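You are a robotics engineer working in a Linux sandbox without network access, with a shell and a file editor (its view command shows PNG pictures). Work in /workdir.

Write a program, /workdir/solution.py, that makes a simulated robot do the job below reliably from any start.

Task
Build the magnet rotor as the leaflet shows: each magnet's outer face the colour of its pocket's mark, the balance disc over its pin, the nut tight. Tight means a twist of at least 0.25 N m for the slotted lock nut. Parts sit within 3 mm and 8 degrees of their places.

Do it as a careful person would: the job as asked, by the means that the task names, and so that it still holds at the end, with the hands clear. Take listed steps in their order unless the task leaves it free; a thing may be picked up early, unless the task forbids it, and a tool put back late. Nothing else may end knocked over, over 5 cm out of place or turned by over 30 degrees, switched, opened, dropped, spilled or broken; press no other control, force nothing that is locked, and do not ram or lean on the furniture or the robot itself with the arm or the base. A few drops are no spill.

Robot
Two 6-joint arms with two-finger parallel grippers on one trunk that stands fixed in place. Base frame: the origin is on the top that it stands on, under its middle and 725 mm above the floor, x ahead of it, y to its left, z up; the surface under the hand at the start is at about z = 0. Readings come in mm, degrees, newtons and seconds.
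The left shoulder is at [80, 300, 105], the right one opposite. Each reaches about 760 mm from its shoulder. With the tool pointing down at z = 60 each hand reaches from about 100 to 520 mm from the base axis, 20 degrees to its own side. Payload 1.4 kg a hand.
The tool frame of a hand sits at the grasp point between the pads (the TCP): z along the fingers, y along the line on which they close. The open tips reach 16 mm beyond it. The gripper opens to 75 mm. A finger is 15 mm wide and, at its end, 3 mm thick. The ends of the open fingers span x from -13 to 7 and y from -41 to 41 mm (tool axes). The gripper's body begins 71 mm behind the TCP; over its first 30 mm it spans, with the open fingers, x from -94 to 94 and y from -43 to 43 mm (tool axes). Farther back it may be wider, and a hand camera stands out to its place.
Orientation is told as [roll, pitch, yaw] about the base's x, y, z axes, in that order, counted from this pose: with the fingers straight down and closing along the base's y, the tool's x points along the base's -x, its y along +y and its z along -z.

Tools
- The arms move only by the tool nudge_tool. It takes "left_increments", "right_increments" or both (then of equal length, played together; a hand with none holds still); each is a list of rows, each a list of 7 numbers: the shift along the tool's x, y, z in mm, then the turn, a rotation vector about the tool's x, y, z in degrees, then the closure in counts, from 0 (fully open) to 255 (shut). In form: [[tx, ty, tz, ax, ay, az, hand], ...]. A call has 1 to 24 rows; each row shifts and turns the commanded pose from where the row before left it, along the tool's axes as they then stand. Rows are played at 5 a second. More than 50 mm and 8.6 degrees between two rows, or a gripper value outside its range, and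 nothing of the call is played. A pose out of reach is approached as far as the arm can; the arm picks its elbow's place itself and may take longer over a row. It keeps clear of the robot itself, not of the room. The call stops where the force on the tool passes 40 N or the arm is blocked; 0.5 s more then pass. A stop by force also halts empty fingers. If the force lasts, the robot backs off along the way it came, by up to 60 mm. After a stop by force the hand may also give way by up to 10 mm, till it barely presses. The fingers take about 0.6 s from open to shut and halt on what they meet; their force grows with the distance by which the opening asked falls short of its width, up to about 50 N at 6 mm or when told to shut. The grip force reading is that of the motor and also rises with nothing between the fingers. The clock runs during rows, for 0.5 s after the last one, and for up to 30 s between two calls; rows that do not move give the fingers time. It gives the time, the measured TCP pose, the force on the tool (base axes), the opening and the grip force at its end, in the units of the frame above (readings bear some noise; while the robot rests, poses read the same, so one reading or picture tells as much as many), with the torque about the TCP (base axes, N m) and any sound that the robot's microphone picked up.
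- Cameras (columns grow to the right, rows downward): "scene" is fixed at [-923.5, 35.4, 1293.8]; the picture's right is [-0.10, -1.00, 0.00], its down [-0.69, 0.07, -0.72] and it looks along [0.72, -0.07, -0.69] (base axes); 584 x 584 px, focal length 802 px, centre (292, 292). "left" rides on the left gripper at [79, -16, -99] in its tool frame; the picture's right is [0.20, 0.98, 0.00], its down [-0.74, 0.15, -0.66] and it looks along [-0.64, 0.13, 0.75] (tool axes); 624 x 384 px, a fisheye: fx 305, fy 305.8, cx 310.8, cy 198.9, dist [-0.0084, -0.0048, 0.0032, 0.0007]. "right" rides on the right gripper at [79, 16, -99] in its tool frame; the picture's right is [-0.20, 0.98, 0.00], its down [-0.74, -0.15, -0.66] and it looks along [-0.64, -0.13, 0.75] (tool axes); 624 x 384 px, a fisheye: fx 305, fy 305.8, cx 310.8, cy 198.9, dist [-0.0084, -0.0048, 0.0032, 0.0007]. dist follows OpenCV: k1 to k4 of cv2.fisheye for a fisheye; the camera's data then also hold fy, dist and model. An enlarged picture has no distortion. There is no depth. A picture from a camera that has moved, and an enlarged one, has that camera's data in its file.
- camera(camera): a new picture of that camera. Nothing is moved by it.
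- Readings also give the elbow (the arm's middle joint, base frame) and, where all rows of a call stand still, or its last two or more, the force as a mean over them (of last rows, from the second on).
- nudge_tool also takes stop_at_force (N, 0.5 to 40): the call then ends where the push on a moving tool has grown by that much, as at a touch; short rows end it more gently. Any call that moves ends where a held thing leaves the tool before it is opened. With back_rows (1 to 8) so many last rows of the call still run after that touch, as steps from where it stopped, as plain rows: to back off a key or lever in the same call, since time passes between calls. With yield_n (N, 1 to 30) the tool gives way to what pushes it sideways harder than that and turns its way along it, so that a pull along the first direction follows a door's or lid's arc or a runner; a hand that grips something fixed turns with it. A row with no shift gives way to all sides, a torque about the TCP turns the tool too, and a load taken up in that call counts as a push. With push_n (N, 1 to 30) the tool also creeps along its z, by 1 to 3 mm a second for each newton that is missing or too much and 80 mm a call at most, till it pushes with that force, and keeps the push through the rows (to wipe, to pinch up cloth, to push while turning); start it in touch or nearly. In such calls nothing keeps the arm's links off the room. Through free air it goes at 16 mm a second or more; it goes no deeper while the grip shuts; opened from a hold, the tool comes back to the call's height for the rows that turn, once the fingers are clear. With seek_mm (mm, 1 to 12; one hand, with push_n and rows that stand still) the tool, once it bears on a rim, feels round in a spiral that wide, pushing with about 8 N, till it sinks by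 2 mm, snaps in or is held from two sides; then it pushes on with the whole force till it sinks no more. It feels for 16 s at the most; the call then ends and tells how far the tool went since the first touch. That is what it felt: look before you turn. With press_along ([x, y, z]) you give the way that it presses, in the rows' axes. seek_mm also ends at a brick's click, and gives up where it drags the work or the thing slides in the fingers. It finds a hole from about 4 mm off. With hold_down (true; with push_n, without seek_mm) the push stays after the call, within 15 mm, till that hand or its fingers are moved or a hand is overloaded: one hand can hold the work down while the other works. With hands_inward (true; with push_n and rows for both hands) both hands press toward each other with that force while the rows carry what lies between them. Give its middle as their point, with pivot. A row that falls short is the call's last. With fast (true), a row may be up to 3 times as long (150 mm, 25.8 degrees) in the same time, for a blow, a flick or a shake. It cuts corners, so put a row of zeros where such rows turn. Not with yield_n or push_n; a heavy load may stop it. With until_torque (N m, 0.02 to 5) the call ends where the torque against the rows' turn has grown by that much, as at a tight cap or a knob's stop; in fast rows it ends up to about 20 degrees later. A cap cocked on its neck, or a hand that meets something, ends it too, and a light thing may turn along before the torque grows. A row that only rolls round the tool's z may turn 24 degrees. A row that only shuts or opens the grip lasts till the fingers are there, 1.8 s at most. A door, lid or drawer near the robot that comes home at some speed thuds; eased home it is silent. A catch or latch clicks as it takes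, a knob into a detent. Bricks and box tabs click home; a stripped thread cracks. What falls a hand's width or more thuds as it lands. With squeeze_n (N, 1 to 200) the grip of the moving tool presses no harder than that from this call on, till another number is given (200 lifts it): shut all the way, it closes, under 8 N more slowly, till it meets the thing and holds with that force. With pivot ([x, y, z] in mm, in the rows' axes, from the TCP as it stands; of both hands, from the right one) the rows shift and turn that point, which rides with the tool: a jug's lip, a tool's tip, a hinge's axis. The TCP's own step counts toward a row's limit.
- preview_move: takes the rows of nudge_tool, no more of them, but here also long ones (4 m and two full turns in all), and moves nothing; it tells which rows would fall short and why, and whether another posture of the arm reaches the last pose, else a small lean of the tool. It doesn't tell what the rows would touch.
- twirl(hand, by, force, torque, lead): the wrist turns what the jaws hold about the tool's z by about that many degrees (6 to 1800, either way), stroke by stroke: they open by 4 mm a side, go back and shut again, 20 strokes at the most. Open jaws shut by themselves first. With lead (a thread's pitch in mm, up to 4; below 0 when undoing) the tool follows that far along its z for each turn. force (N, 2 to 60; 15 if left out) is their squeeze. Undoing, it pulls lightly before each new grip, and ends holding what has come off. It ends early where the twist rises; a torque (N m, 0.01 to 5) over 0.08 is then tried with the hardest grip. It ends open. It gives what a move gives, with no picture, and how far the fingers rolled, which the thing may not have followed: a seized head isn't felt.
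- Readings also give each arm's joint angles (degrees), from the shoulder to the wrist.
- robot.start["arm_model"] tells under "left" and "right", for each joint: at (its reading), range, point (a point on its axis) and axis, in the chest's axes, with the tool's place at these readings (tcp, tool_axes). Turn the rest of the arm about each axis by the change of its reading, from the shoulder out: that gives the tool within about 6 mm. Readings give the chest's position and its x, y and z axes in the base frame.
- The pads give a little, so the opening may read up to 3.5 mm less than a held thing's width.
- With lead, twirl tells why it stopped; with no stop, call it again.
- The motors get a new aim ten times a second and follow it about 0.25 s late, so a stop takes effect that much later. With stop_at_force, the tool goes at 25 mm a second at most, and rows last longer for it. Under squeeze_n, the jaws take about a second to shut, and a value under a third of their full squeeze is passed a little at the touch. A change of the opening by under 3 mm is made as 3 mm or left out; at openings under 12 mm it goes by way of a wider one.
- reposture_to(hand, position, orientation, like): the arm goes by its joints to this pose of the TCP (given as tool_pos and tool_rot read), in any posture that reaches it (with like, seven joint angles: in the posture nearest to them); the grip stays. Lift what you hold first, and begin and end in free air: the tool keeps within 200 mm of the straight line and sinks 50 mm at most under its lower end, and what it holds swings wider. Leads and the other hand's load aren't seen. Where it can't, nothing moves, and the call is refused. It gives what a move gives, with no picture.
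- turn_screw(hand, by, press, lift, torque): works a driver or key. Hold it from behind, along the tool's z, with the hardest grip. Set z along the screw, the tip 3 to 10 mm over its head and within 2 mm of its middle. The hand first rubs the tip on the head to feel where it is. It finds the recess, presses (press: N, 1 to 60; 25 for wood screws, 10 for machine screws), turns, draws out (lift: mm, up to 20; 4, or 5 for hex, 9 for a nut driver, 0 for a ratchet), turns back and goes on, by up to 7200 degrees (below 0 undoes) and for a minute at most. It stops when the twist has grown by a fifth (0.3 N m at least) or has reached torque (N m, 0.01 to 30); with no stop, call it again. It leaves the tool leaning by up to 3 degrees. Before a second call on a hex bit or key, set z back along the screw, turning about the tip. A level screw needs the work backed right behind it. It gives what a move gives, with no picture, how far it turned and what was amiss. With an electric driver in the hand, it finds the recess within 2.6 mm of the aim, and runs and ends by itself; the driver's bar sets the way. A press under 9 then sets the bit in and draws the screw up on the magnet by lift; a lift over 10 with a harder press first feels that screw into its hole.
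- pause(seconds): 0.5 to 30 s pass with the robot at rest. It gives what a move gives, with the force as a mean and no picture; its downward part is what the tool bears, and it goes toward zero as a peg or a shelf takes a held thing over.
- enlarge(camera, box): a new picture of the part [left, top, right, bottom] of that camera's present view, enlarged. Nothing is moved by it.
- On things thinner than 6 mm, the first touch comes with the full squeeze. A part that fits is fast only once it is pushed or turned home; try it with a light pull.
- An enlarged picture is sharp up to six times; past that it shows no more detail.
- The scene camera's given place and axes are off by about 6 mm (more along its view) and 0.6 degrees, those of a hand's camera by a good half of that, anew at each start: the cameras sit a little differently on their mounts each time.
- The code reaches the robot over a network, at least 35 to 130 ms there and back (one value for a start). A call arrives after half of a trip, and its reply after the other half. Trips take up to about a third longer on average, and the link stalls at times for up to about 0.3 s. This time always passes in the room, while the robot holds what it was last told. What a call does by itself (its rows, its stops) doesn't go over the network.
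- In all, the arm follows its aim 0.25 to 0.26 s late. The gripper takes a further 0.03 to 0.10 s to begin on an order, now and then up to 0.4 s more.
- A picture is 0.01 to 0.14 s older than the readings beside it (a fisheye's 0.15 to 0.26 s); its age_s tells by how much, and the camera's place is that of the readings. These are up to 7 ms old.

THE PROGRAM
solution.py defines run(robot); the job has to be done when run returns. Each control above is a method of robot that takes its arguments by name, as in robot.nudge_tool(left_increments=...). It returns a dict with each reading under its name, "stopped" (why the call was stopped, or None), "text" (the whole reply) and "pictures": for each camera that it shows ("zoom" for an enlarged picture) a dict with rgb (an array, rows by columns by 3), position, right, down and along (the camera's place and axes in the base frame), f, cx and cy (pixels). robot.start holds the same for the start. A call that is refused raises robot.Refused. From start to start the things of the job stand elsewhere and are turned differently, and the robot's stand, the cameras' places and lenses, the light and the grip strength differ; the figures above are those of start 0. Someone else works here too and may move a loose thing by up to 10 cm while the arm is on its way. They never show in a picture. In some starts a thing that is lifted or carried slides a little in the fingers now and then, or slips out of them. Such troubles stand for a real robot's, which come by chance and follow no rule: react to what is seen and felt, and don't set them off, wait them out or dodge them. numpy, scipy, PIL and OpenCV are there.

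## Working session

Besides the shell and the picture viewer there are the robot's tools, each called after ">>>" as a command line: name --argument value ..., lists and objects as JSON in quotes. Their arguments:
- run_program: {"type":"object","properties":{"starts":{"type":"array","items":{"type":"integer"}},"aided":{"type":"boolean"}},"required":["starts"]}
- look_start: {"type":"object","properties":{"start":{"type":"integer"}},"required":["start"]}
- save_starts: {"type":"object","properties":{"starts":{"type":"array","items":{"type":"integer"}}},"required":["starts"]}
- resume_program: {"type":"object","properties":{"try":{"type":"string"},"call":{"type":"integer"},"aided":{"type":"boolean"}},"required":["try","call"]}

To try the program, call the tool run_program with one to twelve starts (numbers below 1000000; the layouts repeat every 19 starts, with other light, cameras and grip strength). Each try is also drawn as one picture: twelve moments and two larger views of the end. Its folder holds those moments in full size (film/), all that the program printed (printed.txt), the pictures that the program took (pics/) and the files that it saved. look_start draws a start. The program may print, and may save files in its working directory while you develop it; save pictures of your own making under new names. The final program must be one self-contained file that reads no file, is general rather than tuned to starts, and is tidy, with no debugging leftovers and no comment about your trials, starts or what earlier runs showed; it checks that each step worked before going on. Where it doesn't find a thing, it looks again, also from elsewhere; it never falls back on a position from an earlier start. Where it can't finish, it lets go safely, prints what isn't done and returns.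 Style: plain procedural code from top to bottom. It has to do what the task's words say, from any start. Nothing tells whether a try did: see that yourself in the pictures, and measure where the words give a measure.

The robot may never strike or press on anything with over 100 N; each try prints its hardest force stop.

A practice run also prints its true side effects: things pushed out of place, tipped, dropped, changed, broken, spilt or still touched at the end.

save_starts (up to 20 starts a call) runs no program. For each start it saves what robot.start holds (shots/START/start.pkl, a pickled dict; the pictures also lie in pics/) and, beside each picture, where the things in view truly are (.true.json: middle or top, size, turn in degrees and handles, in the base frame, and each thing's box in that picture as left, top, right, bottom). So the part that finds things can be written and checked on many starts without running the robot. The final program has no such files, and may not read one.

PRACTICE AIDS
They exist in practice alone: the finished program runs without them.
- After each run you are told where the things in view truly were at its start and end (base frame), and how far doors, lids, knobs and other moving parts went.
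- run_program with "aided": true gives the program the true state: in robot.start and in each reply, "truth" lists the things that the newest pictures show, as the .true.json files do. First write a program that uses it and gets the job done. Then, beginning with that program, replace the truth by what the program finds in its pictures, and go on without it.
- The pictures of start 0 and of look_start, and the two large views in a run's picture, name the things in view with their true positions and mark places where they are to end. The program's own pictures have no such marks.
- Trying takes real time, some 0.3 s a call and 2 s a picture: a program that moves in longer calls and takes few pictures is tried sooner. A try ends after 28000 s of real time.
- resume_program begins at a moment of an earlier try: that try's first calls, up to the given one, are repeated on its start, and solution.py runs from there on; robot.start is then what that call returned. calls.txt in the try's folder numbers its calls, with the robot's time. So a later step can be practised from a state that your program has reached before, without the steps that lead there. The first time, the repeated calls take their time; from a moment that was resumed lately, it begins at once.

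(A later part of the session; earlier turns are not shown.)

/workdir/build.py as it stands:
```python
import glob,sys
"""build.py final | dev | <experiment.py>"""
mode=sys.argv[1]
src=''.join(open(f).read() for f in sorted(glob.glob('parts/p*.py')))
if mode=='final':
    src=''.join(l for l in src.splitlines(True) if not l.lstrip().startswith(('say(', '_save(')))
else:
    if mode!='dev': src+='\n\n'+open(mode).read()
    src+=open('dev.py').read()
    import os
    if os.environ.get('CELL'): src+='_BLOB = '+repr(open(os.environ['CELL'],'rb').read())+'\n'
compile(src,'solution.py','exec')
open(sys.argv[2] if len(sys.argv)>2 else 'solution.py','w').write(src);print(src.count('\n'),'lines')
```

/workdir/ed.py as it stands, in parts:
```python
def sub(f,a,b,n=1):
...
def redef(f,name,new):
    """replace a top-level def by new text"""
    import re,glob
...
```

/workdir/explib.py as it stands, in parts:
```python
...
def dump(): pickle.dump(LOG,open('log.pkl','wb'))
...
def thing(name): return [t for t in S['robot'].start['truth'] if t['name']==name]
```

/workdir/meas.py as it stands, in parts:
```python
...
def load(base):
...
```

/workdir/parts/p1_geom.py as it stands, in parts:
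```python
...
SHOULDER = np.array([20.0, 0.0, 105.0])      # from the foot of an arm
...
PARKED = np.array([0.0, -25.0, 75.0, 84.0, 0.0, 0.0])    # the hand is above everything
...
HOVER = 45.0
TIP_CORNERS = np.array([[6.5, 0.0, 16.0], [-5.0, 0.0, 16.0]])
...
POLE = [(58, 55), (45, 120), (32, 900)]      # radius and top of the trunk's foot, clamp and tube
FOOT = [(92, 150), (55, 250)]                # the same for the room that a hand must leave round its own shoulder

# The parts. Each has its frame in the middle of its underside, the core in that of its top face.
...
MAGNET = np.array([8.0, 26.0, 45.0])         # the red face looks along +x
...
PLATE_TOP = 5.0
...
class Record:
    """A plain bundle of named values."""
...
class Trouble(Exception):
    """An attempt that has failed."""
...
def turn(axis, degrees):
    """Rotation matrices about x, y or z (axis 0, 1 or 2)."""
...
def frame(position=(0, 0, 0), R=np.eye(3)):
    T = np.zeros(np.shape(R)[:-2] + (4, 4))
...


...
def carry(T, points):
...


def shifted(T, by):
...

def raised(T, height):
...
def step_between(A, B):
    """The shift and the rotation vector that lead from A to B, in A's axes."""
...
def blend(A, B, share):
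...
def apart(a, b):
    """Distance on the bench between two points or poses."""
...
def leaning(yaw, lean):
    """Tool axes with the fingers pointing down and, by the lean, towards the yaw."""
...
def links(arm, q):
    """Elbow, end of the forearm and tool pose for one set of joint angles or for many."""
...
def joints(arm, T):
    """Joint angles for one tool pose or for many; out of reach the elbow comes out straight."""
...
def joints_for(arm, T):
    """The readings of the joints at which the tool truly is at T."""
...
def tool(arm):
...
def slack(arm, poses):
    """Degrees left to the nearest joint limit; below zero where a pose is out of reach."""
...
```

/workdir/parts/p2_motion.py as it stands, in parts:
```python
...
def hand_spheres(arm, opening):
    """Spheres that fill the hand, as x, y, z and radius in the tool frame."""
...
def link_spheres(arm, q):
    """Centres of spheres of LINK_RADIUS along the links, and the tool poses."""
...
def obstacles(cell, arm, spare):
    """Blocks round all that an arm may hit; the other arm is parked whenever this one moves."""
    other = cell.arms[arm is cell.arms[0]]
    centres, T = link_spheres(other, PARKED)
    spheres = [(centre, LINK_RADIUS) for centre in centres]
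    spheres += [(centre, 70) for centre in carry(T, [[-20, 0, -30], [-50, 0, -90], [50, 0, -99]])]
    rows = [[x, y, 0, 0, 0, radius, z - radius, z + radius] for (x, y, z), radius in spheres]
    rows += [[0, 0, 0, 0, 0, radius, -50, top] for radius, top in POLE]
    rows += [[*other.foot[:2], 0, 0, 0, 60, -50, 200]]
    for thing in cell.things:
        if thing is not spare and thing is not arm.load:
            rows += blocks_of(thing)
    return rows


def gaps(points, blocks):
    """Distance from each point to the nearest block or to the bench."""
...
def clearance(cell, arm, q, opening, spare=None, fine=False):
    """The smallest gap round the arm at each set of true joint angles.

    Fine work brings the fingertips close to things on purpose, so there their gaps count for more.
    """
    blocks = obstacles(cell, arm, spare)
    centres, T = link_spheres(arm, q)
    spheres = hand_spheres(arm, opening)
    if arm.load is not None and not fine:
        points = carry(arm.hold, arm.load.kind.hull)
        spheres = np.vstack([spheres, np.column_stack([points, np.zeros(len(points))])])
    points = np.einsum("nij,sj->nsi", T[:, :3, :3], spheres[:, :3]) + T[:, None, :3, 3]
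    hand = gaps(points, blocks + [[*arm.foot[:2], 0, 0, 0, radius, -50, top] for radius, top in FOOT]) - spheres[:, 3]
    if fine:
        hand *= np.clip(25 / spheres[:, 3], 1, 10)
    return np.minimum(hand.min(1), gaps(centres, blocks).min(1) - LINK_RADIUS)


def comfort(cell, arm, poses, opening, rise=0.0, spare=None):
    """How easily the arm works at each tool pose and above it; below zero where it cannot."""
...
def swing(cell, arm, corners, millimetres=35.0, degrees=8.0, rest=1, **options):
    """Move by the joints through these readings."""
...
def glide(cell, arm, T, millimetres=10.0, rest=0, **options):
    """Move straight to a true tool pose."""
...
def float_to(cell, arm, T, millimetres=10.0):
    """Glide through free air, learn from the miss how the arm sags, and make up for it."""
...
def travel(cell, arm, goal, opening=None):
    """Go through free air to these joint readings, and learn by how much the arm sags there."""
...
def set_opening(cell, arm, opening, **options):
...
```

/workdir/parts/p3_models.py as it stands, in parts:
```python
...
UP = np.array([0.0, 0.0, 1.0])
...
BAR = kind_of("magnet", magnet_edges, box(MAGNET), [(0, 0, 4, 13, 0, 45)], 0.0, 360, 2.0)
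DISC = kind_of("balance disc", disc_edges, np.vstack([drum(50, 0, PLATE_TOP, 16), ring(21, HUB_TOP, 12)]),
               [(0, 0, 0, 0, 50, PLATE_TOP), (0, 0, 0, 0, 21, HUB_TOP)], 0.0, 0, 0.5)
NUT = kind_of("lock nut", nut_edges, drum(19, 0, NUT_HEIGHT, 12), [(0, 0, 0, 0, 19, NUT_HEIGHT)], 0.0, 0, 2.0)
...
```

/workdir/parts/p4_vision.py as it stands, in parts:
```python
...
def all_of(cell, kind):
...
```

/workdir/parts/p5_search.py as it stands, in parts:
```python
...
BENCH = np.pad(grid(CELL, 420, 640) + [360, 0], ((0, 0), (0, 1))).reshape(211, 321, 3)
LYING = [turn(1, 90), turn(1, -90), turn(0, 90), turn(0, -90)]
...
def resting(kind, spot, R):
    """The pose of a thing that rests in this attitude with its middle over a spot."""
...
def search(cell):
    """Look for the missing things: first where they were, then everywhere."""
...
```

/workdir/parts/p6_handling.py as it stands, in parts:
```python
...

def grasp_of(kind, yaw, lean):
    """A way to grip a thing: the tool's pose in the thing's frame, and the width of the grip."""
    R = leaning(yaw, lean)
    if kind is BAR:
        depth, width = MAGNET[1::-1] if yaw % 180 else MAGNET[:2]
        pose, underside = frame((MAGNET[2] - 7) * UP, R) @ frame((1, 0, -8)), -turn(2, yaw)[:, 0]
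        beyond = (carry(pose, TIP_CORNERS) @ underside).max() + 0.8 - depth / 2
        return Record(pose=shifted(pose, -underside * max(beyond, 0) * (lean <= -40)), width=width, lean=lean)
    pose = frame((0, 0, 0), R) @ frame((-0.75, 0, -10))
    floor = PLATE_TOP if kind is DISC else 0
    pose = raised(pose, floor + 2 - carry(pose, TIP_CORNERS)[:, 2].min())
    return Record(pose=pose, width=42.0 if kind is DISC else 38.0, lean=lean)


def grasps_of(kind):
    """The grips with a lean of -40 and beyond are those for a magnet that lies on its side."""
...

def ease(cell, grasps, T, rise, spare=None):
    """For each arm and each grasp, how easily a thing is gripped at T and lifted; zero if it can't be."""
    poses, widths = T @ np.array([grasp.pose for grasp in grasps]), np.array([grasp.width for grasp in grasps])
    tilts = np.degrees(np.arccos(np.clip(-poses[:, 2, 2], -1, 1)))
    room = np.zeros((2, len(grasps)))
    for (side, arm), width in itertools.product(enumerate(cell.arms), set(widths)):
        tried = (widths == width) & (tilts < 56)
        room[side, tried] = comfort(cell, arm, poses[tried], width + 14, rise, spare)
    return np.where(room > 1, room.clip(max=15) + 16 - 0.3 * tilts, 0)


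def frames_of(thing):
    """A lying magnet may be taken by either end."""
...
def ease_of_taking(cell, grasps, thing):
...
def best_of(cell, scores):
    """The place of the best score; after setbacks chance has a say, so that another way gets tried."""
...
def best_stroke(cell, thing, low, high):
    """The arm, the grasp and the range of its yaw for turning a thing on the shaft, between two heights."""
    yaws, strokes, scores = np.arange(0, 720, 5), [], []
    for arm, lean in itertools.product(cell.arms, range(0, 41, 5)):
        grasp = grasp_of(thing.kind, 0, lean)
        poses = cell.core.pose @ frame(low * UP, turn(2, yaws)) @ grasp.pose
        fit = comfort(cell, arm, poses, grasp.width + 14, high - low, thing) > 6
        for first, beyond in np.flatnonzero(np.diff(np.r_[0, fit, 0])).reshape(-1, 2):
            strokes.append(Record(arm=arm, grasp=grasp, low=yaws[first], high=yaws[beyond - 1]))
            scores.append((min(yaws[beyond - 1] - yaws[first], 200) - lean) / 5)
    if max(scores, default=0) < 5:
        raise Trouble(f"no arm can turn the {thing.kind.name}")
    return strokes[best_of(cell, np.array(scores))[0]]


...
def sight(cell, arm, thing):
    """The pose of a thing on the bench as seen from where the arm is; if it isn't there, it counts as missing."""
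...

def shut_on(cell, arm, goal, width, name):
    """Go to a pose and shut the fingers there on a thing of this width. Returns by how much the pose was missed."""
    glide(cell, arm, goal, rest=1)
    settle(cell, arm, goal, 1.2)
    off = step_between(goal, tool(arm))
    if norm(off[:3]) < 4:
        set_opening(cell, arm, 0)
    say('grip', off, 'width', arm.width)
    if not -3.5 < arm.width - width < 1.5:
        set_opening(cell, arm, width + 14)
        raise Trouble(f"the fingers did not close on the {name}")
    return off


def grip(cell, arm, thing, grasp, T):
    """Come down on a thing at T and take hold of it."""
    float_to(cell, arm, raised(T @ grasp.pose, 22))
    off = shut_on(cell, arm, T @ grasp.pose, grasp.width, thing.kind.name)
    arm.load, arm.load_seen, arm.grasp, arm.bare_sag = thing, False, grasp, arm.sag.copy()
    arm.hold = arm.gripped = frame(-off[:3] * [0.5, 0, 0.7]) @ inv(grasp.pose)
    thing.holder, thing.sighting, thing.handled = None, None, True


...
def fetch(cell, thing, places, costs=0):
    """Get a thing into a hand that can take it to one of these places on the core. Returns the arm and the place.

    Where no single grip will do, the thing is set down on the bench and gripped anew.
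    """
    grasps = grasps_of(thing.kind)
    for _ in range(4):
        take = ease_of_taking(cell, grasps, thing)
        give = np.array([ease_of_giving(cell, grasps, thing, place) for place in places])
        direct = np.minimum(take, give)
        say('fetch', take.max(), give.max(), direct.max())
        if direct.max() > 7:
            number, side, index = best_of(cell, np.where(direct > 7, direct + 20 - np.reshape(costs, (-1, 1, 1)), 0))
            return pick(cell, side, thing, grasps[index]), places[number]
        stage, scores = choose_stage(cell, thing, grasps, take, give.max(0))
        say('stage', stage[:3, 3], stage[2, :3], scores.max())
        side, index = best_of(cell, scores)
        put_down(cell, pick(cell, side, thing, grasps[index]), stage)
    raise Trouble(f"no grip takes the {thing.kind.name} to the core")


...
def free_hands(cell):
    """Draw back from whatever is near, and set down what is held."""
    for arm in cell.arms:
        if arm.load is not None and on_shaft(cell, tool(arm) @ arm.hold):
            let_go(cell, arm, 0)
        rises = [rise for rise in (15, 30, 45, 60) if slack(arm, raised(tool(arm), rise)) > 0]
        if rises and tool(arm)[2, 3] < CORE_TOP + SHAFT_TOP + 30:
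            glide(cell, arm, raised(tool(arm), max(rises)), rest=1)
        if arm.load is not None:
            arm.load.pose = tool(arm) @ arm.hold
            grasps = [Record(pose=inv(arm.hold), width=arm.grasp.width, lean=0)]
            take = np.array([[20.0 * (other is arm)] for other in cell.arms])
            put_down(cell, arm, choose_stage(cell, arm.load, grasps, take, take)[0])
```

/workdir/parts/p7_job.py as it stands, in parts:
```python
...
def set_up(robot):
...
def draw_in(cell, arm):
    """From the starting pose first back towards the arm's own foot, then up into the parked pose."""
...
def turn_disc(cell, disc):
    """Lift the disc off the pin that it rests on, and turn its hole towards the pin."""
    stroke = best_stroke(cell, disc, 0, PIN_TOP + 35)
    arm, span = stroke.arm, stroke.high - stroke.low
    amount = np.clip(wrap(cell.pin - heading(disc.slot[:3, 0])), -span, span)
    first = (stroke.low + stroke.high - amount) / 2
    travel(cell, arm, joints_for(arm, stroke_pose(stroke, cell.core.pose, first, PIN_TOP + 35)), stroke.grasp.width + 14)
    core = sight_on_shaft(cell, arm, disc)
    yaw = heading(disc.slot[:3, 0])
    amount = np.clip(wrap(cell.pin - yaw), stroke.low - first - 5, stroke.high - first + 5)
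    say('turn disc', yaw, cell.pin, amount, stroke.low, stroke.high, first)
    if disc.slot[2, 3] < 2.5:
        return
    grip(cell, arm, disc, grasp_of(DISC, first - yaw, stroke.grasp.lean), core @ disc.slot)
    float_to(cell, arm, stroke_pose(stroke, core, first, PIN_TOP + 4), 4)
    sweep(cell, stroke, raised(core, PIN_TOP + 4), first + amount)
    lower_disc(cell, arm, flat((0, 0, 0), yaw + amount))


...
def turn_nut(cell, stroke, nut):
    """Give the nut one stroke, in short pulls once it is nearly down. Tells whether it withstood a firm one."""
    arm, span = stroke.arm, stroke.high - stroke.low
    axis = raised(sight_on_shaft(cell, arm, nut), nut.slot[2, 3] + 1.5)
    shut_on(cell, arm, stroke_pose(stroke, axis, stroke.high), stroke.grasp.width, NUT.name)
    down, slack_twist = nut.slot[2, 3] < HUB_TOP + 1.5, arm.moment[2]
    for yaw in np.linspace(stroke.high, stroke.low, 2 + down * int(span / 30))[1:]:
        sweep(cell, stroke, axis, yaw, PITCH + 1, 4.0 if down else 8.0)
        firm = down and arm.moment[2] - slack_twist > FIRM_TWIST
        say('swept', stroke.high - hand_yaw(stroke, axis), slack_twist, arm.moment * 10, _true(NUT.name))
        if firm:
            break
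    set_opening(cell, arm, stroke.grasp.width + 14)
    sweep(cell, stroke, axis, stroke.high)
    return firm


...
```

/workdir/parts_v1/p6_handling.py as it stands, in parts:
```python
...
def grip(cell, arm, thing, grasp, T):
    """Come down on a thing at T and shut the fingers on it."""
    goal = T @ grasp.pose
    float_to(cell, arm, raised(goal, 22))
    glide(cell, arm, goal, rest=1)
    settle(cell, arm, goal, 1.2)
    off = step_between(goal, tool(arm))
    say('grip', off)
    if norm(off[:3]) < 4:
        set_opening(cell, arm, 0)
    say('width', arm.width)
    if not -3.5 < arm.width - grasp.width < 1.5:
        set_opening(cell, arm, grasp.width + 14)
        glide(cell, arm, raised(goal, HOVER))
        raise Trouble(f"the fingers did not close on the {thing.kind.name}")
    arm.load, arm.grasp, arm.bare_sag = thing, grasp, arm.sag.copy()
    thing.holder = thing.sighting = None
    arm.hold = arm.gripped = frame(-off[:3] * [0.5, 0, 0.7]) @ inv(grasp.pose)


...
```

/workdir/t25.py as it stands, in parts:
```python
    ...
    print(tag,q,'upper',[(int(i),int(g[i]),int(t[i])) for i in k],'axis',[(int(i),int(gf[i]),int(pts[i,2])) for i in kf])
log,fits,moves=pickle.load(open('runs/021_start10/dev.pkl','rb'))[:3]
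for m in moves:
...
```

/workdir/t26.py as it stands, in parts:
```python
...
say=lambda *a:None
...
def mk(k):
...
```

```bash
cd /workdir && python - <<'EOF'
from ed import *
sub('p1','''FOOT = [(92, 150), (55, 250)]                # the same for the room that a hand must leave round its own shoulder
''','''FOOT = [(55, -50, 250), (92, 65, 150)]       # radius, bottom and top of the room kept round an arm's foot and shoulder
''')
sub('p2','''    hand = gaps(points, blocks + [[*arm.foot[:2], 0, 0, 0, radius, -50, top] for radius, top in FOOT]) - spheres[:, 3]
''','''    feet = [[*each.foot[:2], 0, 0, 0, *size] for each in cell.arms for size in FOOT]
    hand = gaps(points, blocks + feet) - spheres[:, 3]
''')
sub('p2','''    rows += [[*other.foot[:2], 0, 0, 0, 60, -50, 200]]
''','''    rows += [[*other.foot[:2], 0, 0, 0, *FOOT[0]]]
''')
redef('p6','grasp_of','''
def grasp_of(kind, yaw, lean):
    """A way to grip a thing: the tool's pose in the thing's frame, the grip's width and the opening before it."""
    R = leaning(yaw, lean)
    if kind is BAR:
        depth, width = MAGNET[1::-1] if yaw % 180 else MAGNET[:2]
        pose, underside = frame((MAGNET[2] - 7) * UP, R) @ frame((1, 0, -8)), -turn(2, yaw)[:, 0]
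        beyond = (carry(pose, TIP_CORNERS) @ underside).max() + 0.8 - depth / 2
        pose = shifted(pose, -underside * max(beyond, 0) * (lean <= -40))
    else:
        floor, width = (PLATE_TOP, 42.0) if kind is DISC else (0.0, 38.0)
        pose = frame((0, 0, 0), R) @ frame((-0.75, 0, -10))
        pose = raised(pose, floor + 2 - carry(pose, TIP_CORNERS)[:, 2].min())
    return Record(pose=pose, width=width, opening=width + 14, lean=lean)
''')
sub('p6','''def ease(cell''','''def hooks_of(kind):
    """Ways to set the shut fingertips into the bore of the disc or the nut."""
    tip = (kind.hull[:, 2].max() - 7) * UP
    return [Record(pose=frame(tip, leaning(yaw, lean) @ turn(2, roll)) @ frame((-0.75, 0, -16)), opening=0.0)
            for yaw in range(0, 360, 15) for lean in range(0, 51, 5) for roll in range(-90, 91, 45)]


def ease(cell''')
redef('p6','ease','''
def ease(cell, grasps, T, rise, spare=None):
    """For each arm and each grasp, how easily a thing is gripped at T and lifted; zero if it can't be."""
    poses, openings = T @ np.array([grasp.pose for grasp in grasps]), np.array([grasp.opening for grasp in grasps])
    tilts = np.degrees(np.arccos(np.clip(-poses[:, 2, 2], -1, 1)))
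    room = np.zeros((2, len(grasps)))
    for (side, arm), opening in itertools.product(enumerate(cell.arms), set(openings)):
        tried = (openings == opening) & (tilts < 56)
        room[side, tried] = comfort(cell, arm, poses[tried], opening, rise, spare)
    return np.where(room > 1, room.clip(max=15) + 16 - 0.3 * tilts, 0)
''')
redef('p6','stages','''
def elbow_room(cell, thing, spots):
    """How far each spot on the bench is from the robot and from all that is known but this thing."""
    blocks = [[*row[:6], -50, 900] for arm in cell.arms for row in obstacles(cell, arm, thing) if row[6] < 0]
    return gaps(spots + 400 * UP, blocks)


def bare_spots(cell, thing, near):
    """Spots on the bench with room for a thing, nearest first."""
    need = thing.kind.radius + 25
    spots = BENCH[::9, ::9][cell.room[::9, ::9] > need]
    spots = spots[(elbow_room(cell, thing, spots) > need) & (spots[:, 0] > 120)]
    return sorted(spots, key=lambda spot: apart(spot, near))[:60]


def stages(cell, thing):
    """Poses on the bare bench in which a thing can be set down, those on its way to the core first."""
    sides = [np.eye(3)]
    if thing.kind is BAR and thing.pose[2, 2] < 0.7:
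        sides += [max(LYING, key=lambda R: R[2] @ T[2, :3]) for T in frames_of(thing)]
    spots = bare_spots(cell, thing, (thing.pose + cell.core.pose) / 2)
    return [resting(thing.kind, spot, turn(2, yaw) @ R) for spot in spots for R in sides for yaw in range(0, 360, 45)]
''')
redef('p6','pick','''
def approach(cell, arm, thing, grasp):
    """Bring the hand over a thing, ready for this grasp. Returns the thing's pose as seen from there."""
    planned = thing.pose
    travel(cell, arm, joints_for(arm, raised(planned @ grasp.pose, HOVER)), grasp.opening)
    T = sight(cell, arm, thing)
    if apart(T, planned) > 20 or norm(step_between(planned, T)[3:]) > 12:
        raise Trouble(f"the {thing.kind.name} lies otherwise than thought")
    return T


def pick(cell, side, thing, grasp):
    """Pick a thing up from the bench or from its holder, and lift it. Returns the arm."""
    arm = cell.arms[side]
    thing.pose = max(frames_of(thing), key=lambda T: ease(cell, [grasp], T, HOVER, thing)[side, 0])
    say('pick', thing.kind.name, arm.name, thing.pose[:3, 3], 'lean', grasp.lean, 'width', grasp.width)
    T = approach(cell, arm, thing, grasp)
    grip(cell, arm, thing, grasp, T)
    float_to(cell, arm, raised(T @ grasp.pose, HOVER), 8)
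    return arm


def rake(cell, thing):
    """Slide a disc or nut that lies too far out or too close in for a grip to a better place, by its bore."""
    hooks, grasps = hooks_of(thing.kind), grasps_of(thing.kind)
    for spot in bare_spots(cell, thing, thing.pose):
        way = np.linspace(thing.pose[:3, 3], spot, 5)
        poses = [shifted(thing.pose, point - way[0]) for point in way]
        if elbow_room(cell, thing, way[1:]).min() > thing.kind.radius and ease(cell, grasps, poses[-1], HOVER, thing).max() > 18:
            scores = np.min([ease(cell, hooks, T, HOVER, thing) for T in poses[::2]], axis=0)
            if scores.max() > 0:
                break
    else:
        raise Trouble(f"no arm reaches the {thing.kind.name}")
    side, index = best_of(cell, scores)
    arm = cell.arms[side]
    say('rake', arm.name, way[0], spot, scores.max(), hooks[index].pose[:3, 2], joints(arm, poses[0] @ hooks[index].pose))
    hooked = approach(cell, arm, thing, hooks[index]) @ hooks[index].pose
    thing.pose, thing.sighting, thing.handled = poses[-1], None, True
    float_to(cell, arm, raised(hooked, 20))
    glide(cell, arm, hooked, 5, rest=1)
    say('hooked', step_between(hooked, tool(arm)), tool(arm)[:3, 3] - hooked[:3, 3])
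    glide(cell, arm, shifted(hooked, spot - way[0]), 8, rest=1)
    glide(cell, arm, raised(tool(arm), HOVER), rest=1)
''')
sub('p6','''        if direct.max() > 7:
            number''','''        if take.max() < 9 and thing.kind is not BAR:
            rake(cell, thing)
            continue
        if direct.max() > 7:
            number''')
sub('p6',"comfort(cell, arm, poses, grasp.width + 14, high - low, thing)","comfort(cell, arm, poses, grasp.opening, high - low, thing)")
sub('p6',"[Record(pose=inv(arm.hold), width=arm.grasp.width, lean=0)]","[Record(pose=inv(arm.hold), opening=arm.grasp.opening, lean=0)]")
sub('p6','''def shut_on(cell, arm, goal, width, name):
    """Go to a pose and shut the fingers there on a thing of this width. Returns by how much the pose was missed."""''','''def shut_on(cell, arm, goal, grasp, name):
    """Go to a pose and shut the fingers there on a thing. Returns by how much the pose was missed."""''')
sub('p6','''arm.width - width < 1.5:
        set_opening(cell, arm, width + 14)''','''arm.width - grasp.width < 1.5:
        set_opening(cell, arm, grasp.opening)''')
sub('p6',"T @ grasp.pose, grasp.width, thing.kind.name)","T @ grasp.pose, grasp, thing.kind.name)")
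sub('p7',"stroke.grasp.width + 14","stroke.grasp.opening",0)
sub('p7',"stroke.high), stroke.grasp.width, NUT.name)","stroke.high), stroke.grasp, NUT.name)")
EOF
grep -n "+ 14" parts/*.py; python build.py dev; cat > t27.py <<'EOF'
from t26 import *
for k,kind in ((7,NUT),(18,DISC),(3,DISC),(12,NUT),(10,DISC)):
    cell=mk(k);th=all_of(cell,kind)[0]
    h=hooks_of(kind);e=ease(cell,h,th.pose,HOVER,th);s,i=np.unravel_index(e.argmax(),e.shape)
    print(k,'take',ease_of_taking(cell,grasps_of(kind),th).max().round(1),'hook',e.max().round(1),(e>0).sum(),s,joints(cell.arms[s],th.pose@h[i].pose),np.degrees(np.arccos(-h[i].pose[2,2])))
EOF
python t27.py
```

```text
parts/p6_handling.py:20:    return Record(pose=pose, width=width, opening=width + 14, lean=lean)
1960 lines
7 take 0.0 hook 0.0 0 0 [-86.6   73.85  13.76  92.39  -0.   -80.4 ] 0.0
18 take 0.0 hook 17.5 26 0 [ -25.5    59.08   55.46   21.81  -12.27 -102.57] 45.0
3 take 11.3 hook 17.5 21 1 [ 21.87  58.93  55.59  22.62 -15.27  74.15] 45.0
12 take 18.2 hook 19.0 22 1 [ 6.34 53.05 57.96 29.92  9.36 11.33] 40.00000000000001
10 take 31.0 hook 31.0 273 0 [-82.82 -15.28 140.52  54.76  -0.    53.82] 0.0
```

```bash
cd /workdir && cat > t27.py <<'EOF'
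from t26 import *
cell=mk(7);th=all_of(cell,NUT)[0];arm=cell.arms[0]
h=hooks_of(NUT);P=th.pose@np.array([x.pose for x in h])
s=np.minimum(slack(arm,P),slack(arm,raised(P,45)));ok=np.flatnonzero(s>2.3)
c=np.minimum(clearance(cell,arm,joints(arm,P[ok]),0,th,True),clearance(cell,arm,joints(arm,raised(P[ok],45)),0,th,True))
def why(T):
    q=joints(arm,T[None]);blocks=obstacles(cell,arm,th)+[[60,-300,0,0,0,*f] for f in FOOT];centres,TT=link_spheres(arm,q)
    sp=hand_spheres(arm,0);pts=np.vstack([carry(TT[0],sp[:,:3]),centres[0]]);rad=np.r_[sp[:,3],[48]*9]
    out=[]
    for b in blocks:
        g=gaps(pts+[0,0,1000],[[*b[:6],b[6]+1000,b[7]+1000]])-rad
        out.append((round(float(g.min()),1),int(g.argmin()),np.array(b,float).round().astype(int).tolist()))
    return sorted(out)[:2]
for i in np.argsort(-c)[:5]:
    T=P[ok[i]];print(c[i].round(1),joints(arm,T),why(T),why(raised(T,45)))
EOF
python t27.py
```

```text
-9.1 [-76.79  43.42  74.56  27.97  -8.65  32.45] [(-8.7, 38, [270, -200, -90, 0, 0, 55, -50, 99]), (-6.9, 35, [60, -300, 0, 0, 0, 92, 65, 150])] [(-6.9, 35, [60, -300, 0, 0, 0, 92, 65, 150]), (13.1, 48, [154, -300, 0, 0, 0, 70, 312, 452])]
-10.6 [-74.11  44.56  74.52  25.75 -20.43  18.65] [(-10.2, 38, [270, -200, -90, 0, 0, 55, -50, 99]), (3.9, 20, [60, -300, 0, 0, 0, 92, 65, 150])] [(-0.7, 6, [60, -300, 0, 0, 0, 92, 65, 150]), (14.4, 36, [270, -200, -90, 0, 0, 55, -50, 99])]
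-11.6 [-75.    48.26  65.47  35.57 -17.7   17.89] [(-2.7, 38, [270, -200, -90, 0, 0, 55, -50, 99]), (-2.1, 35, [60, -300, 0, 0, 0, 92, 65, 150])] [(-2.1, 35, [60, -300, 0, 0, 0, 92, 65, 150]), (15.8, 48, [154, -300, 0, 0, 0, 70, 312, 452])]
-13.5 [-76.34  39.88  83.34  17.84  -9.99  32.88] [(-12.9, 38, [270, -200, -90, 0, 0, 55, -50, 99]), (-0.5, 35, [60, -300, 0, 0, 0, 92, 65, 150])] [(-0.7, 8, [60, -300, 0, 0, 0, 92, 65, 150]), (21.5, 48, [154, -300, 0, 0, 0, 70, 312, 452])]
-13.6 [-71.48  49.06  68.05  30.44 -33.08   4.35] [(-13.6, 39, [270, -200, -90, 0, 0, 55, -50, 99]), (-3.4, 47, [270, -200, -90, 0, 0, 10, -50, 151])] [(-0.9, 6, [60, -300, 0, 0, 0, 92, 65, 150]), (0.8, 36, [270, -200, -90, 0, 0, 55, -50, 99])]
```

```bash
cd /workdir && cat > e7.py <<'EOF'
import re
def run(robot):
    cell = set_up(robot)
    for arm in cell.arms: draw_in(cell, arm)
    L, R = cell.arms
    rng = np.random.default_rng(1); out = []
    def probe(arm, A, B, tag):
        rows = [[*step_between(arm.command, A).tolist(), 255], [*step_between(A, B).tolist(), 255]]
        r = robot.preview_move(**{arm.name + '_increments': rows})
        out.append((tag, arm.name, A, B, [a.reading for a in cell.arms], r['text']))
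    swing(cell, L, [[-70, -10, 75, 70, 0, 0], [-80, 20, 65, 55, 0, 0]], rest=2); set_opening(cell, L, 0)
    for q0 in (0, -90):
        swing(cell, R, [[q0, *PARKED[1:]]], rest=2)
        n = 0
        while n < 45:
            Rm = leaning(rng.uniform(220, 320), rng.uniform(20, 55)) @ turn(2, rng.uniform(-100, 100))
            z = rng.uniform(15, 70)
            A = frame((200 + rng.uniform(-30, 30), -170 + rng.uniform(-40, 20), z), Rm); B = frame((70, -295, z), Rm)
            if min(slack(L, A), slack(L, blend(A, B, .7))) < 3: continue
            probe(L, A, B, q0); n += 1
    n = 0
    while n < 50:
        Rm = leaning(rng.uniform(0, 360), rng.uniform(-20, 50)); z = rng.uniform(15, 70); a = np.radians(rng.uniform(-120, -60))
        d = np.array([np.cos(a), np.sin(a), 0])
        A = frame(R.foot + 260 * d + z * UP, Rm); B = frame(R.foot + 70 * d + z * UP, Rm)
        if min(slack(R, A), slack(R, blend(A, B, .6))) < 3: continue
        probe(R, A, B, 'own'); n += 1
    _pk.dump(out, open('probe.pkl', 'wb'))
EOF
python build.py e7.py
```

```text
1990 lines
```

>>> run_program --starts '[7]' --aided true

```text
start 7: the program crashed; ended at 9 s after 4 calls; force stops 0; side effects: none; picture: runs/022_start7/film.png
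truly, at the start (base frame, mm): rotor magnet middle [244.0, -7.0, 27.0], turned -107.0 degrees; rotor magnet middle [306.0, -26.0, 27.0], turned 73.0 degrees; rotor magnet middle [230.0, -53.0, 27.0], turned -107.0 degrees; rotor magnet middle [292.0, -72.0, 27.0], turned -107.0 degrees; rotor magnet middle [208.0, -327.0, 27.0], turned 76.0 degrees; rotor magnet middle [270.0, -342.0, 27.0], turned -104.0 degrees; rotor magnet middle [197.0, -374.0, 27.0], turned -104.0 degrees; rotor magnet middle [259.0, -389.0, 27.0], turned 76.0 degrees; balance disc middle [258.0, 204.0, 9.0], turned -57.0 degrees; slotted lock nut middle [137.0, -252.0, 7.0], turned 103.0 degrees; rotor core middle [270.0, -200.0, 84.0], turned -90.0 degrees; magnet holder middle [233.0, -358.0, 10.0], turned -104.0 degrees; leaflet middle [547.0, -126.0, 133.0], turned -97.0 degrees; magnet holder middle [268.0, -39.0, 10.0], turned -107.0 degrees; oil seal middle [571.0, -654.0, 8.0], turned 24.0 degrees
truly, at the end (base frame, mm): rotor magnet middle [306.0, -26.0, 27.0], turned 73.0 degrees; rotor magnet middle [292.0, -72.0, 27.0], turned -107.0 degrees; rotor magnet middle [208.0, -327.0, 27.0], turned 76.0 degrees; rotor magnet middle [270.0, -342.0, 27.0], turned -104.0 degrees; rotor magnet middle [197.0, -374.0, 27.0], turned -104.0 degrees; rotor magnet middle [259.0, -389.0, 27.0], turned 76.0 degrees; balance disc middle [258.0, 204.0, 9.0], turned -57.0 degrees; slotted lock nut middle [137.0, -252.0, 7.0], turned 103.0 degrees; rotor core middle [270.0, -200.0, 84.0], turned -90.0 degrees; magnet holder middle [233.0, -358.0, 10.0], turned -104.0 degrees; leaflet middle [547.0, -126.0, 133.0], turned -97.0 degrees; magnet holder middle [268.0, -39.0, 10.0], turned -107.0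 degrees
Traceback (most recent call last):
  File "solution.py", line 1988, in run
    try: _run(_Robot(robot))
         ~~~~^^^^^^^^^^^^^^^
  File "solution.py", line 1893, in run
    swing(cell, L, [[-70, -10, 75, 70, 0, 0], [-80, 20, 65, 55, 0, 0]], rest=2); set_opening(cell, L, 0)
    ~~~~~^^^^^^^^^^^^^^^^^^^^^^^^^^^^^^^^^^^^^^^^^^^^^^^^^^^^^^^^^^^^^^^^^^^^^^
  File "solution.py", line 357, in swing
    lag = np.where(abs(q - last) > 0.15, FRICTION * np.sign(q - last), arm.lag)
                       ~~^~~~~~
TypeError: unsupported operand type(s) for -: 'list' and 'list'
```

```bash
cd /workdir && sed -i 's/swing(cell, L, \[\[-70, -10, 75, 70, 0, 0\], \[-80, 20, 65, 55, 0, 0\]\]/swing(cell, L, np.array([[-70, -10, 75, 70, 0, 0], [-80, 20, 65, 45, 0, 0.]])/; s/swing(cell, R, \[\[q0, \*PARKED\[1:\]\]\]/swing(cell, R, np.array([[q0, *PARKED[1:]]])/' e7.py && python build.py e7.py && python -c "
from t26 import *
a=mk(7).arms[0];print(links(a,np.array([-80,20,65,45,0,0.]))[2][:3,3])"
```

```text
1990 lines
[ 147.68 -197.26  246.04]
```

>>> run_program --starts '[7]' --aided true

```text
start 7: the program ran to its end; ended at 27 s after 148 calls; force stops 0; side effects: none; picture: runs/023_start7/film.png
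truly, at the start (base frame, mm): rotor magnet middle [244.0, -7.0, 27.0], turned -107.0 degrees; rotor magnet middle [306.0, -26.0, 27.0], turned 73.0 degrees; rotor magnet middle [230.0, -53.0, 27.0], turned -107.0 degrees; rotor magnet middle [292.0, -72.0, 27.0], turned -107.0 degrees; rotor magnet middle [208.0, -327.0, 27.0], turned 76.0 degrees; rotor magnet middle [270.0, -342.0, 27.0], turned -104.0 degrees; rotor magnet middle [197.0, -374.0, 27.0], turned -104.0 degrees; rotor magnet middle [259.0, -389.0, 27.0], turned 76.0 degrees; balance disc middle [258.0, 204.0, 9.0], turned -57.0 degrees; slotted lock nut middle [137.0, -252.0, 7.0], turned 103.0 degrees; rotor core middle [270.0, -200.0, 84.0], turned -90.0 degrees; magnet holder middle [233.0, -358.0, 10.0], turned -104.0 degrees; leaflet middle [547.0, -126.0, 133.0], turned -97.0 degrees; magnet holder middle [268.0, -39.0, 10.0], turned -107.0 degrees; oil seal middle [571.0, -654.0, 8.0], turned 24.0 degrees
truly, at the end (base frame, mm): rotor magnet middle [244.0, -7.0, 27.0], turned -107.0 degrees; rotor magnet middle [306.0, -26.0, 27.0], turned 73.0 degrees; rotor magnet middle [292.0, -72.0, 27.0], turned -107.0 degrees; rotor magnet middle [208.0, -327.0, 27.0], turned 76.0 degrees; rotor magnet middle [197.0, -374.0, 27.0], turned -104.0 degrees; balance disc middle [258.0, 204.0, 9.0], turned -57.0 degrees; slotted lock nut middle [137.0, -252.0, 7.0], turned 103.0 degrees; rotor core middle [270.0, -200.0, 84.0], turned -90.0 degrees; magnet holder middle [233.0, -358.0, 10.0], turned -104.0 degrees; magnet holder middle [268.0, -39.0, 10.0], turned -107.0 degrees; leaflet middle [547.0, -126.0, 133.0], turned -97.0 degrees
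```

```bash
cd /workdir && python - <<'EOF'
import pickle
o=pickle.load(open('runs/023_start7/probe.pkl','rb'))
for k in (0,1,2,3,50,51,52,95,96,97,98): print(o[k][0],o[k][5][:420].replace('\n',' | '))
EOF
```

```text
0 left hand would fall short: row 2 (row 2: the arm would meet the robot's body; short by 51.0 mm and 0.0 degrees; no clear posture reaches the last pose from here)
0 left hand would fall short: row 2 (row 2: the arm would meet the other arm; short by 111.0 mm and 0.0 degrees; no clear posture reaches the last pose from here)
0 left hand would fall short: row 2 (row 2: the arm would meet the robot's body; short by 63.0 mm and 0.0 degrees; no clear posture reaches the last pose from here)
0 left hand would fall short: row 2 (row 2: the arm would meet the robot's body; short by 96.0 mm and 0.0 degrees; no clear posture reaches the last pose from here)
-90 left hand would fall short: row 2 (row 2: the arm would meet the other arm; short by 61.0 mm and 0.0 degrees; no clear posture reaches the last pose from here)
-90 left hand would fall short: row 2 (row 2: the arm would meet the other arm; short by 53.0 mm and 0.0 degrees; no clear posture reaches the last pose from here)
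-90 left hand would fall short: row 2 (row 2: the arm would meet the other arm; short by 74.0 mm and 0.0 degrees; no clear posture reaches the last pose from here)
own right hand would fall short: row 1, 2 (row 1: the arm would meet the other arm; short by 334.0 mm and 64.0 degrees; no clear posture reaches the last pose from here)
own right hand would fall short: row 2 (row 2: the arm would meet the robot's body; short by 55.0 mm and 0.0 degrees; no clear posture reaches the last pose from here; it does with the tool turned by [-12.0, 27.0, 4.0] degrees about the base axes)
own right hand would fall short: row 1, 2 (row 1: the arm would meet the other arm; short by 327.0 mm and 31.0 degrees; no clear posture reaches the last pose from here)
own right hand would fall short: row 1, 2 (row 1: the arm would meet the other arm; short by 322.0 mm and 78.0 degrees; no clear posture reaches the last pose from here)
```

```bash
cd /workdir && cat > t28.py <<'EOF'
from t26 import *
import re
o=pickle.load(open('runs/023_start7/probe.pkl','rb'));cell=mk(7)
rows=[]
for tag,name,A,B,rd,text in o:
    m=re.search(r"row 2 \(row 2: the arm would meet (the robot's body|the other arm); short by ([\d.]+) mm and ([\d.]+)",text)
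    if not m or 'row 1' in text or float(m[3])>1: continue
    d=norm(B[:3,3]-A[:3,3]);T=blend(A,B,1-float(m[2])/d)
    arm=cell.arms[name=='right'];q=joints(arm,T);qr=joints(cell.arms[1],rd[1]) if name=='left' else q
    centres,_=link_spheres(arm,q[None]);sp=hand_spheres(arm,0 if name=='left' else 0)
    pts=np.vstack([carry(T,sp[:,:3]),centres[0,-4:]]);rad=np.r_[sp[:,3],[48]*4]
    R=cell.arms[1];sh=R.foot+turn(2,qr[0])@SHOULDER;el=links(R,qr)[0];dd=(el-sh)/264;t=((pts-sh)@dd).clip(0,264)
    gs=norm(pts-sh-t[:,None]*dd,axis=1)-rad
    gb=np.hypot(np.hypot(*(pts[:,:2]-R.foot[:2]).T),(pts[:,2]-60).clip(0))-rad
    gp=gaps(pts+[0,0,1000],[[0,0,0,0,0,r,950,1000+t_] for r,t_ in POLE])-rad
    rows.append((str(tag),m[1][4:9],round(gs.min()),int(gs.argmin()),int(t[gs.argmin()]),round(gb.min()),int(gb.argmin()),round(gp.min()),round(T[2,3])))
for r in sorted(rows): print(*r,end=' ; ')
EOF
python t28.py
```

```text
-90 other 18 43 157 64 12 49 54 ; -90 other 22 43 167 70 12 46 65 ; -90 other 28 43 135 55 30 42 27 ; -90 other 32 43 183 109 22 -2 69 ; -90 other 33 43 158 90 18 12 42 ; -90 other 37 30 44 69 22 94 39 ; -90 other 37 30 49 67 16 72 39 ; -90 other 37 30 50 69 22 33 46 ; -90 other 37 30 58 88 30 71 67 ; -90 other 37 43 136 71 18 40 31 ; -90 other 37 43 179 65 0 17 67 ; -90 other 38 43 131 59 30 71 35 ; -90 other 39 37 63 59 6 104 49 ; -90 other 39 43 142 65 30 56 35 ; -90 other 40 30 27 58 30 78 24 ; -90 other 40 30 48 73 10 97 50 ; -90 other 41 31 43 73 30 71 39 ; -90 other 41 37 59 59 10 113 45 ; -90 other 42 37 61 60 6 112 49 ; -90 other 42 37 86 55 2 54 69 ; -90 other 42 38 90 68 7 59 66 ; -90 other 43 43 136 59 31 53 33 ; -90 other 54 37 65 56 0 55 43 ; -90 robot 43 43 171 51 7 -2 66 ; -90 robot 45 43 124 67 18 68 31 ; -90 robot 46 43 127 83 24 35 16 ; -90 robot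 49 43 126 72 24 40 20 ; -90 robot 50 43 146 65 30 0 30 ; -90 robot 51 43 140 92 35 19 16 ; -90 robot 54 37 61 49 0 68 48 ; -90 robot 65 35 62 47 0 63 62 ; -90 robot 65 37 61 50 2 103 50 ; -90 robot 67 22 26 51 2 100 65 ; -90 robot 72 35 40 49 0 113 43 ; -90 robot 75 16 0 49 0 82 54 ; -90 robot 78 6 0 49 0 105 57 ; -90 robot 88 32 51 61 0 48 24 ; -90 robot 100 43 138 92 31 10 24 ; 0 other 36 32 55 96 32 81 68 ; 0 other 37 30 22 76 16 66 42 ; 0 other 40 31 2 77 30 103 36 ; 0 other 41 30 32 76 6 100 64 ; 0 other 42 20 0 67 4 77 67 ; 0 other 42 30 0 74 30 115 18 ; 0 other 42 43 74 57 30 28 18 ; 0 other 43 31 11 78 31 86 51 ; 0 other 45 30 0 65 30 23 34 ; 0 other 45 30 7 75 22 21 32 ; 0 other 45 37 26 92 37 33 61 ; 0 other 46 31 9 69 30 11 35 ; 0 other 46 35 2 72 18 90 38 ; 0 other 47 37 0 82 37 54 17 ; 0 other 47 37 8 83 37 28 31 ; 0 other 48 22 0 67 2 116 55 ; 0 other 48 37 0 79 37 42 16 ; 0 other 49 31 36 56 2 90 58 ; 0 other 52 18 0 64 0 40 65 ; 0 other 52 30 3 82 30 -2 57 ; 0 other 52 43 121 72 12 34 62 ; 0 other 54 31 3 74 31 29 43 ; 0 other 55 37 0 81 37 17 29 ; 0 other 56 43 72 68 32 48 19 ; 0 other 57 17 0 62 3 39 68 ; 0 robot 46 20 0 51 0 50 57 ; 0 robot 47 20 0 49 0 119 54 ; 0 robot 50 32 8 47 32 21 21 ; 0 robot 51 18 0 50 0 33 59 ; 0 robot 51 22 0 63 2 103 61 ; 0 robot 52 24 0 48 0 88 42 ; 0 robot 53 20 0 59 0 18 57 ; 0 robot 53 37 0 74 35 78 15 ; 0 robot 54 12 0 49 0 46 67 ; 0 robot 55 43 102 87 26 3 30 ; 0 robot 56 38 39 83 23 76 46 ; 0 robot 58 22 0 62 2 75 40 ; 0 robot 60 38 22 80 31 56 30 ; 0 robot 61 24 0 66 0 42 42 ; 0 robot 63 24 0 55 0 71 36 ; 0 robot 64 18 0 50 0 79 40 ; 0 robot 67 17 0 71 3 58 58 ; 0 robot 73 23 0 74 3 58 35 ; 0 robot 83 38 18 90 23 38 30 ; 0 robot 95 24 0 85 0 32 16 ; own other 101 40 147 129 35 347 27 ; own robot 41 32 55 110 32 299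 65 ; own robot 46 32 38 99 32 318 27 ; own robot 48 32 41 105 32 322 40 ; own robot 91 35 0 121 35 330 33 ; 
```

```bash
cd /workdir && cat > t29.py <<'EOF'
from t26 import *
import re
cell=mk(7)
def rep(tag,arm,q,w):
    centres,T=link_spheres(arm,q[None]);sp=hand_spheres(arm,w)
    pts=np.vstack([carry(T[0],sp[:,:3]),centres[0]]);rad=np.r_[sp[:,3],[48]*9]
    g=np.hypot(*pts[:,:2].T)-rad;k=np.argsort(g)[:3]
    print(tag,q.round(),T[0,:3,3].round(),'pole axis',[(int(i),int(g[i]),int(pts[i,2])) for i in k])
log,fits,moves=pickle.load(open('runs/021_start10/dev.pkl','rb'))[:3]
for m in moves:
    if m[0] in (356,368,380): rep(m[0],cell.arms[0],m[6],56)
o=pickle.load(open('runs/023_start7/probe.pkl','rb'))
for tag,name,A,B,rd,text in o:
    m=re.search(r"row 2 \(row 2: the arm would meet (the robot's body); short by ([\d.]+) mm and ([\d.]+)",text)
    if not m or 'row 1' in text or float(m[3])>1: continue
    d=norm(B[:3,3]-A[:3,3]);T=blend(A,B,1-float(m[2])/d);arm=cell.arms[name=='right']
    sp=hand_spheres(arm,0);pts=carry(T,sp[:,:3])
    if name=='right' or (np.hypot(*(pts[:,:2]-[60,-300]).T)-sp[:,3]).min()>64: rep(tag,arm,joints(arm,T),0)
EOF
python t29.py
```

```text
356 [-123.  -45.  155.   47.   33.   58.] [ 28. 138.  41.] pole axis [(30, 81, 139), (28, 94, 125), (22, 99, 103)]
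368 [-126.  -30.  148.   57.   38.   87.] [ 26. 139.  38.] pole axis [(30, 81, 135), (28, 88, 121), (22, 92, 99)]
380 [-125.  -21.  147.   58.   38.   99.] [ 28. 139.  26.] pole axis [(30, 85, 122), (28, 87, 108), (26, 88, 94)]
0 [-78.  33.  88.  22. -34. -72.] [ 119. -237.   58.] pole axis [(44, 74, 290), (43, 87, 308), (45, 90, 271)]
0 [-81.  49.  62.  44.   5.  30.] [ 132. -236.   15.] pole axis [(43, 56, 271), (44, 70, 263), (42, 76, 278)]
0 [-77.  33.  99.   2. -34. -80.] [ 132. -247.   35.] pole axis [(44, 79, 265), (45, 89, 235), (43, 92, 296)]
0 [-81.  30. 105.   1.   5.  73.] [ 121. -225.   16.] pole axis [(44, 63, 266), (45, 64, 233), (43, 85, 299)]
0 [-80.  31.  96.  17. -20. -87.] [ 132. -223.   30.] pole axis [(44, 62, 280), (45, 69, 255), (43, 82, 306)]
-90 [-84.  37.  85.  27.  18.  75.] [ 130. -227.   16.] pole axis [(44, 45, 274), (43, 59, 295), (45, 67, 254)]
-90 [-84.  33.  95.  11.  16.  33.] [ 133. -220.   16.] pole axis [(44, 41, 273), (45, 51, 247), (43, 65, 299)]
-90 [-83.  38.  86.  21.  13.  72.] [ 127. -247.   20.] pole axis [(44, 50, 270), (43, 61, 291), (45, 72, 249)]
-90 [-84.  28. 114. -10.   6. -82.] [ 171. -206.   24.] pole axis [(45, 42, 223), (44, 54, 261), (46, 55, 184)]
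own [-63. -15. 133.  69.   0.  -2.] [ 119. -410.   65.] pole axis [(42, 210, 359), (41, 230, 283), (40, 250, 206)]
own [ -55.  -20.  142.   65.  -27. -105.] [ 118. -446.   33.] pole axis [(42, 196, 353), (41, 220, 279), (40, 243, 204)]
own [-73.  -1. 134.  63.   1.  -4.] [ 102. -418.   27.] pole axis [(42, 271, 368), (41, 273, 289), (40, 275, 210)]
own [-69.  -6. 132.  64.  -0.   1.] [ 109. -431.   40.] pole axis [(42, 252, 367), (41, 260, 288), (40, 267, 210)]
```

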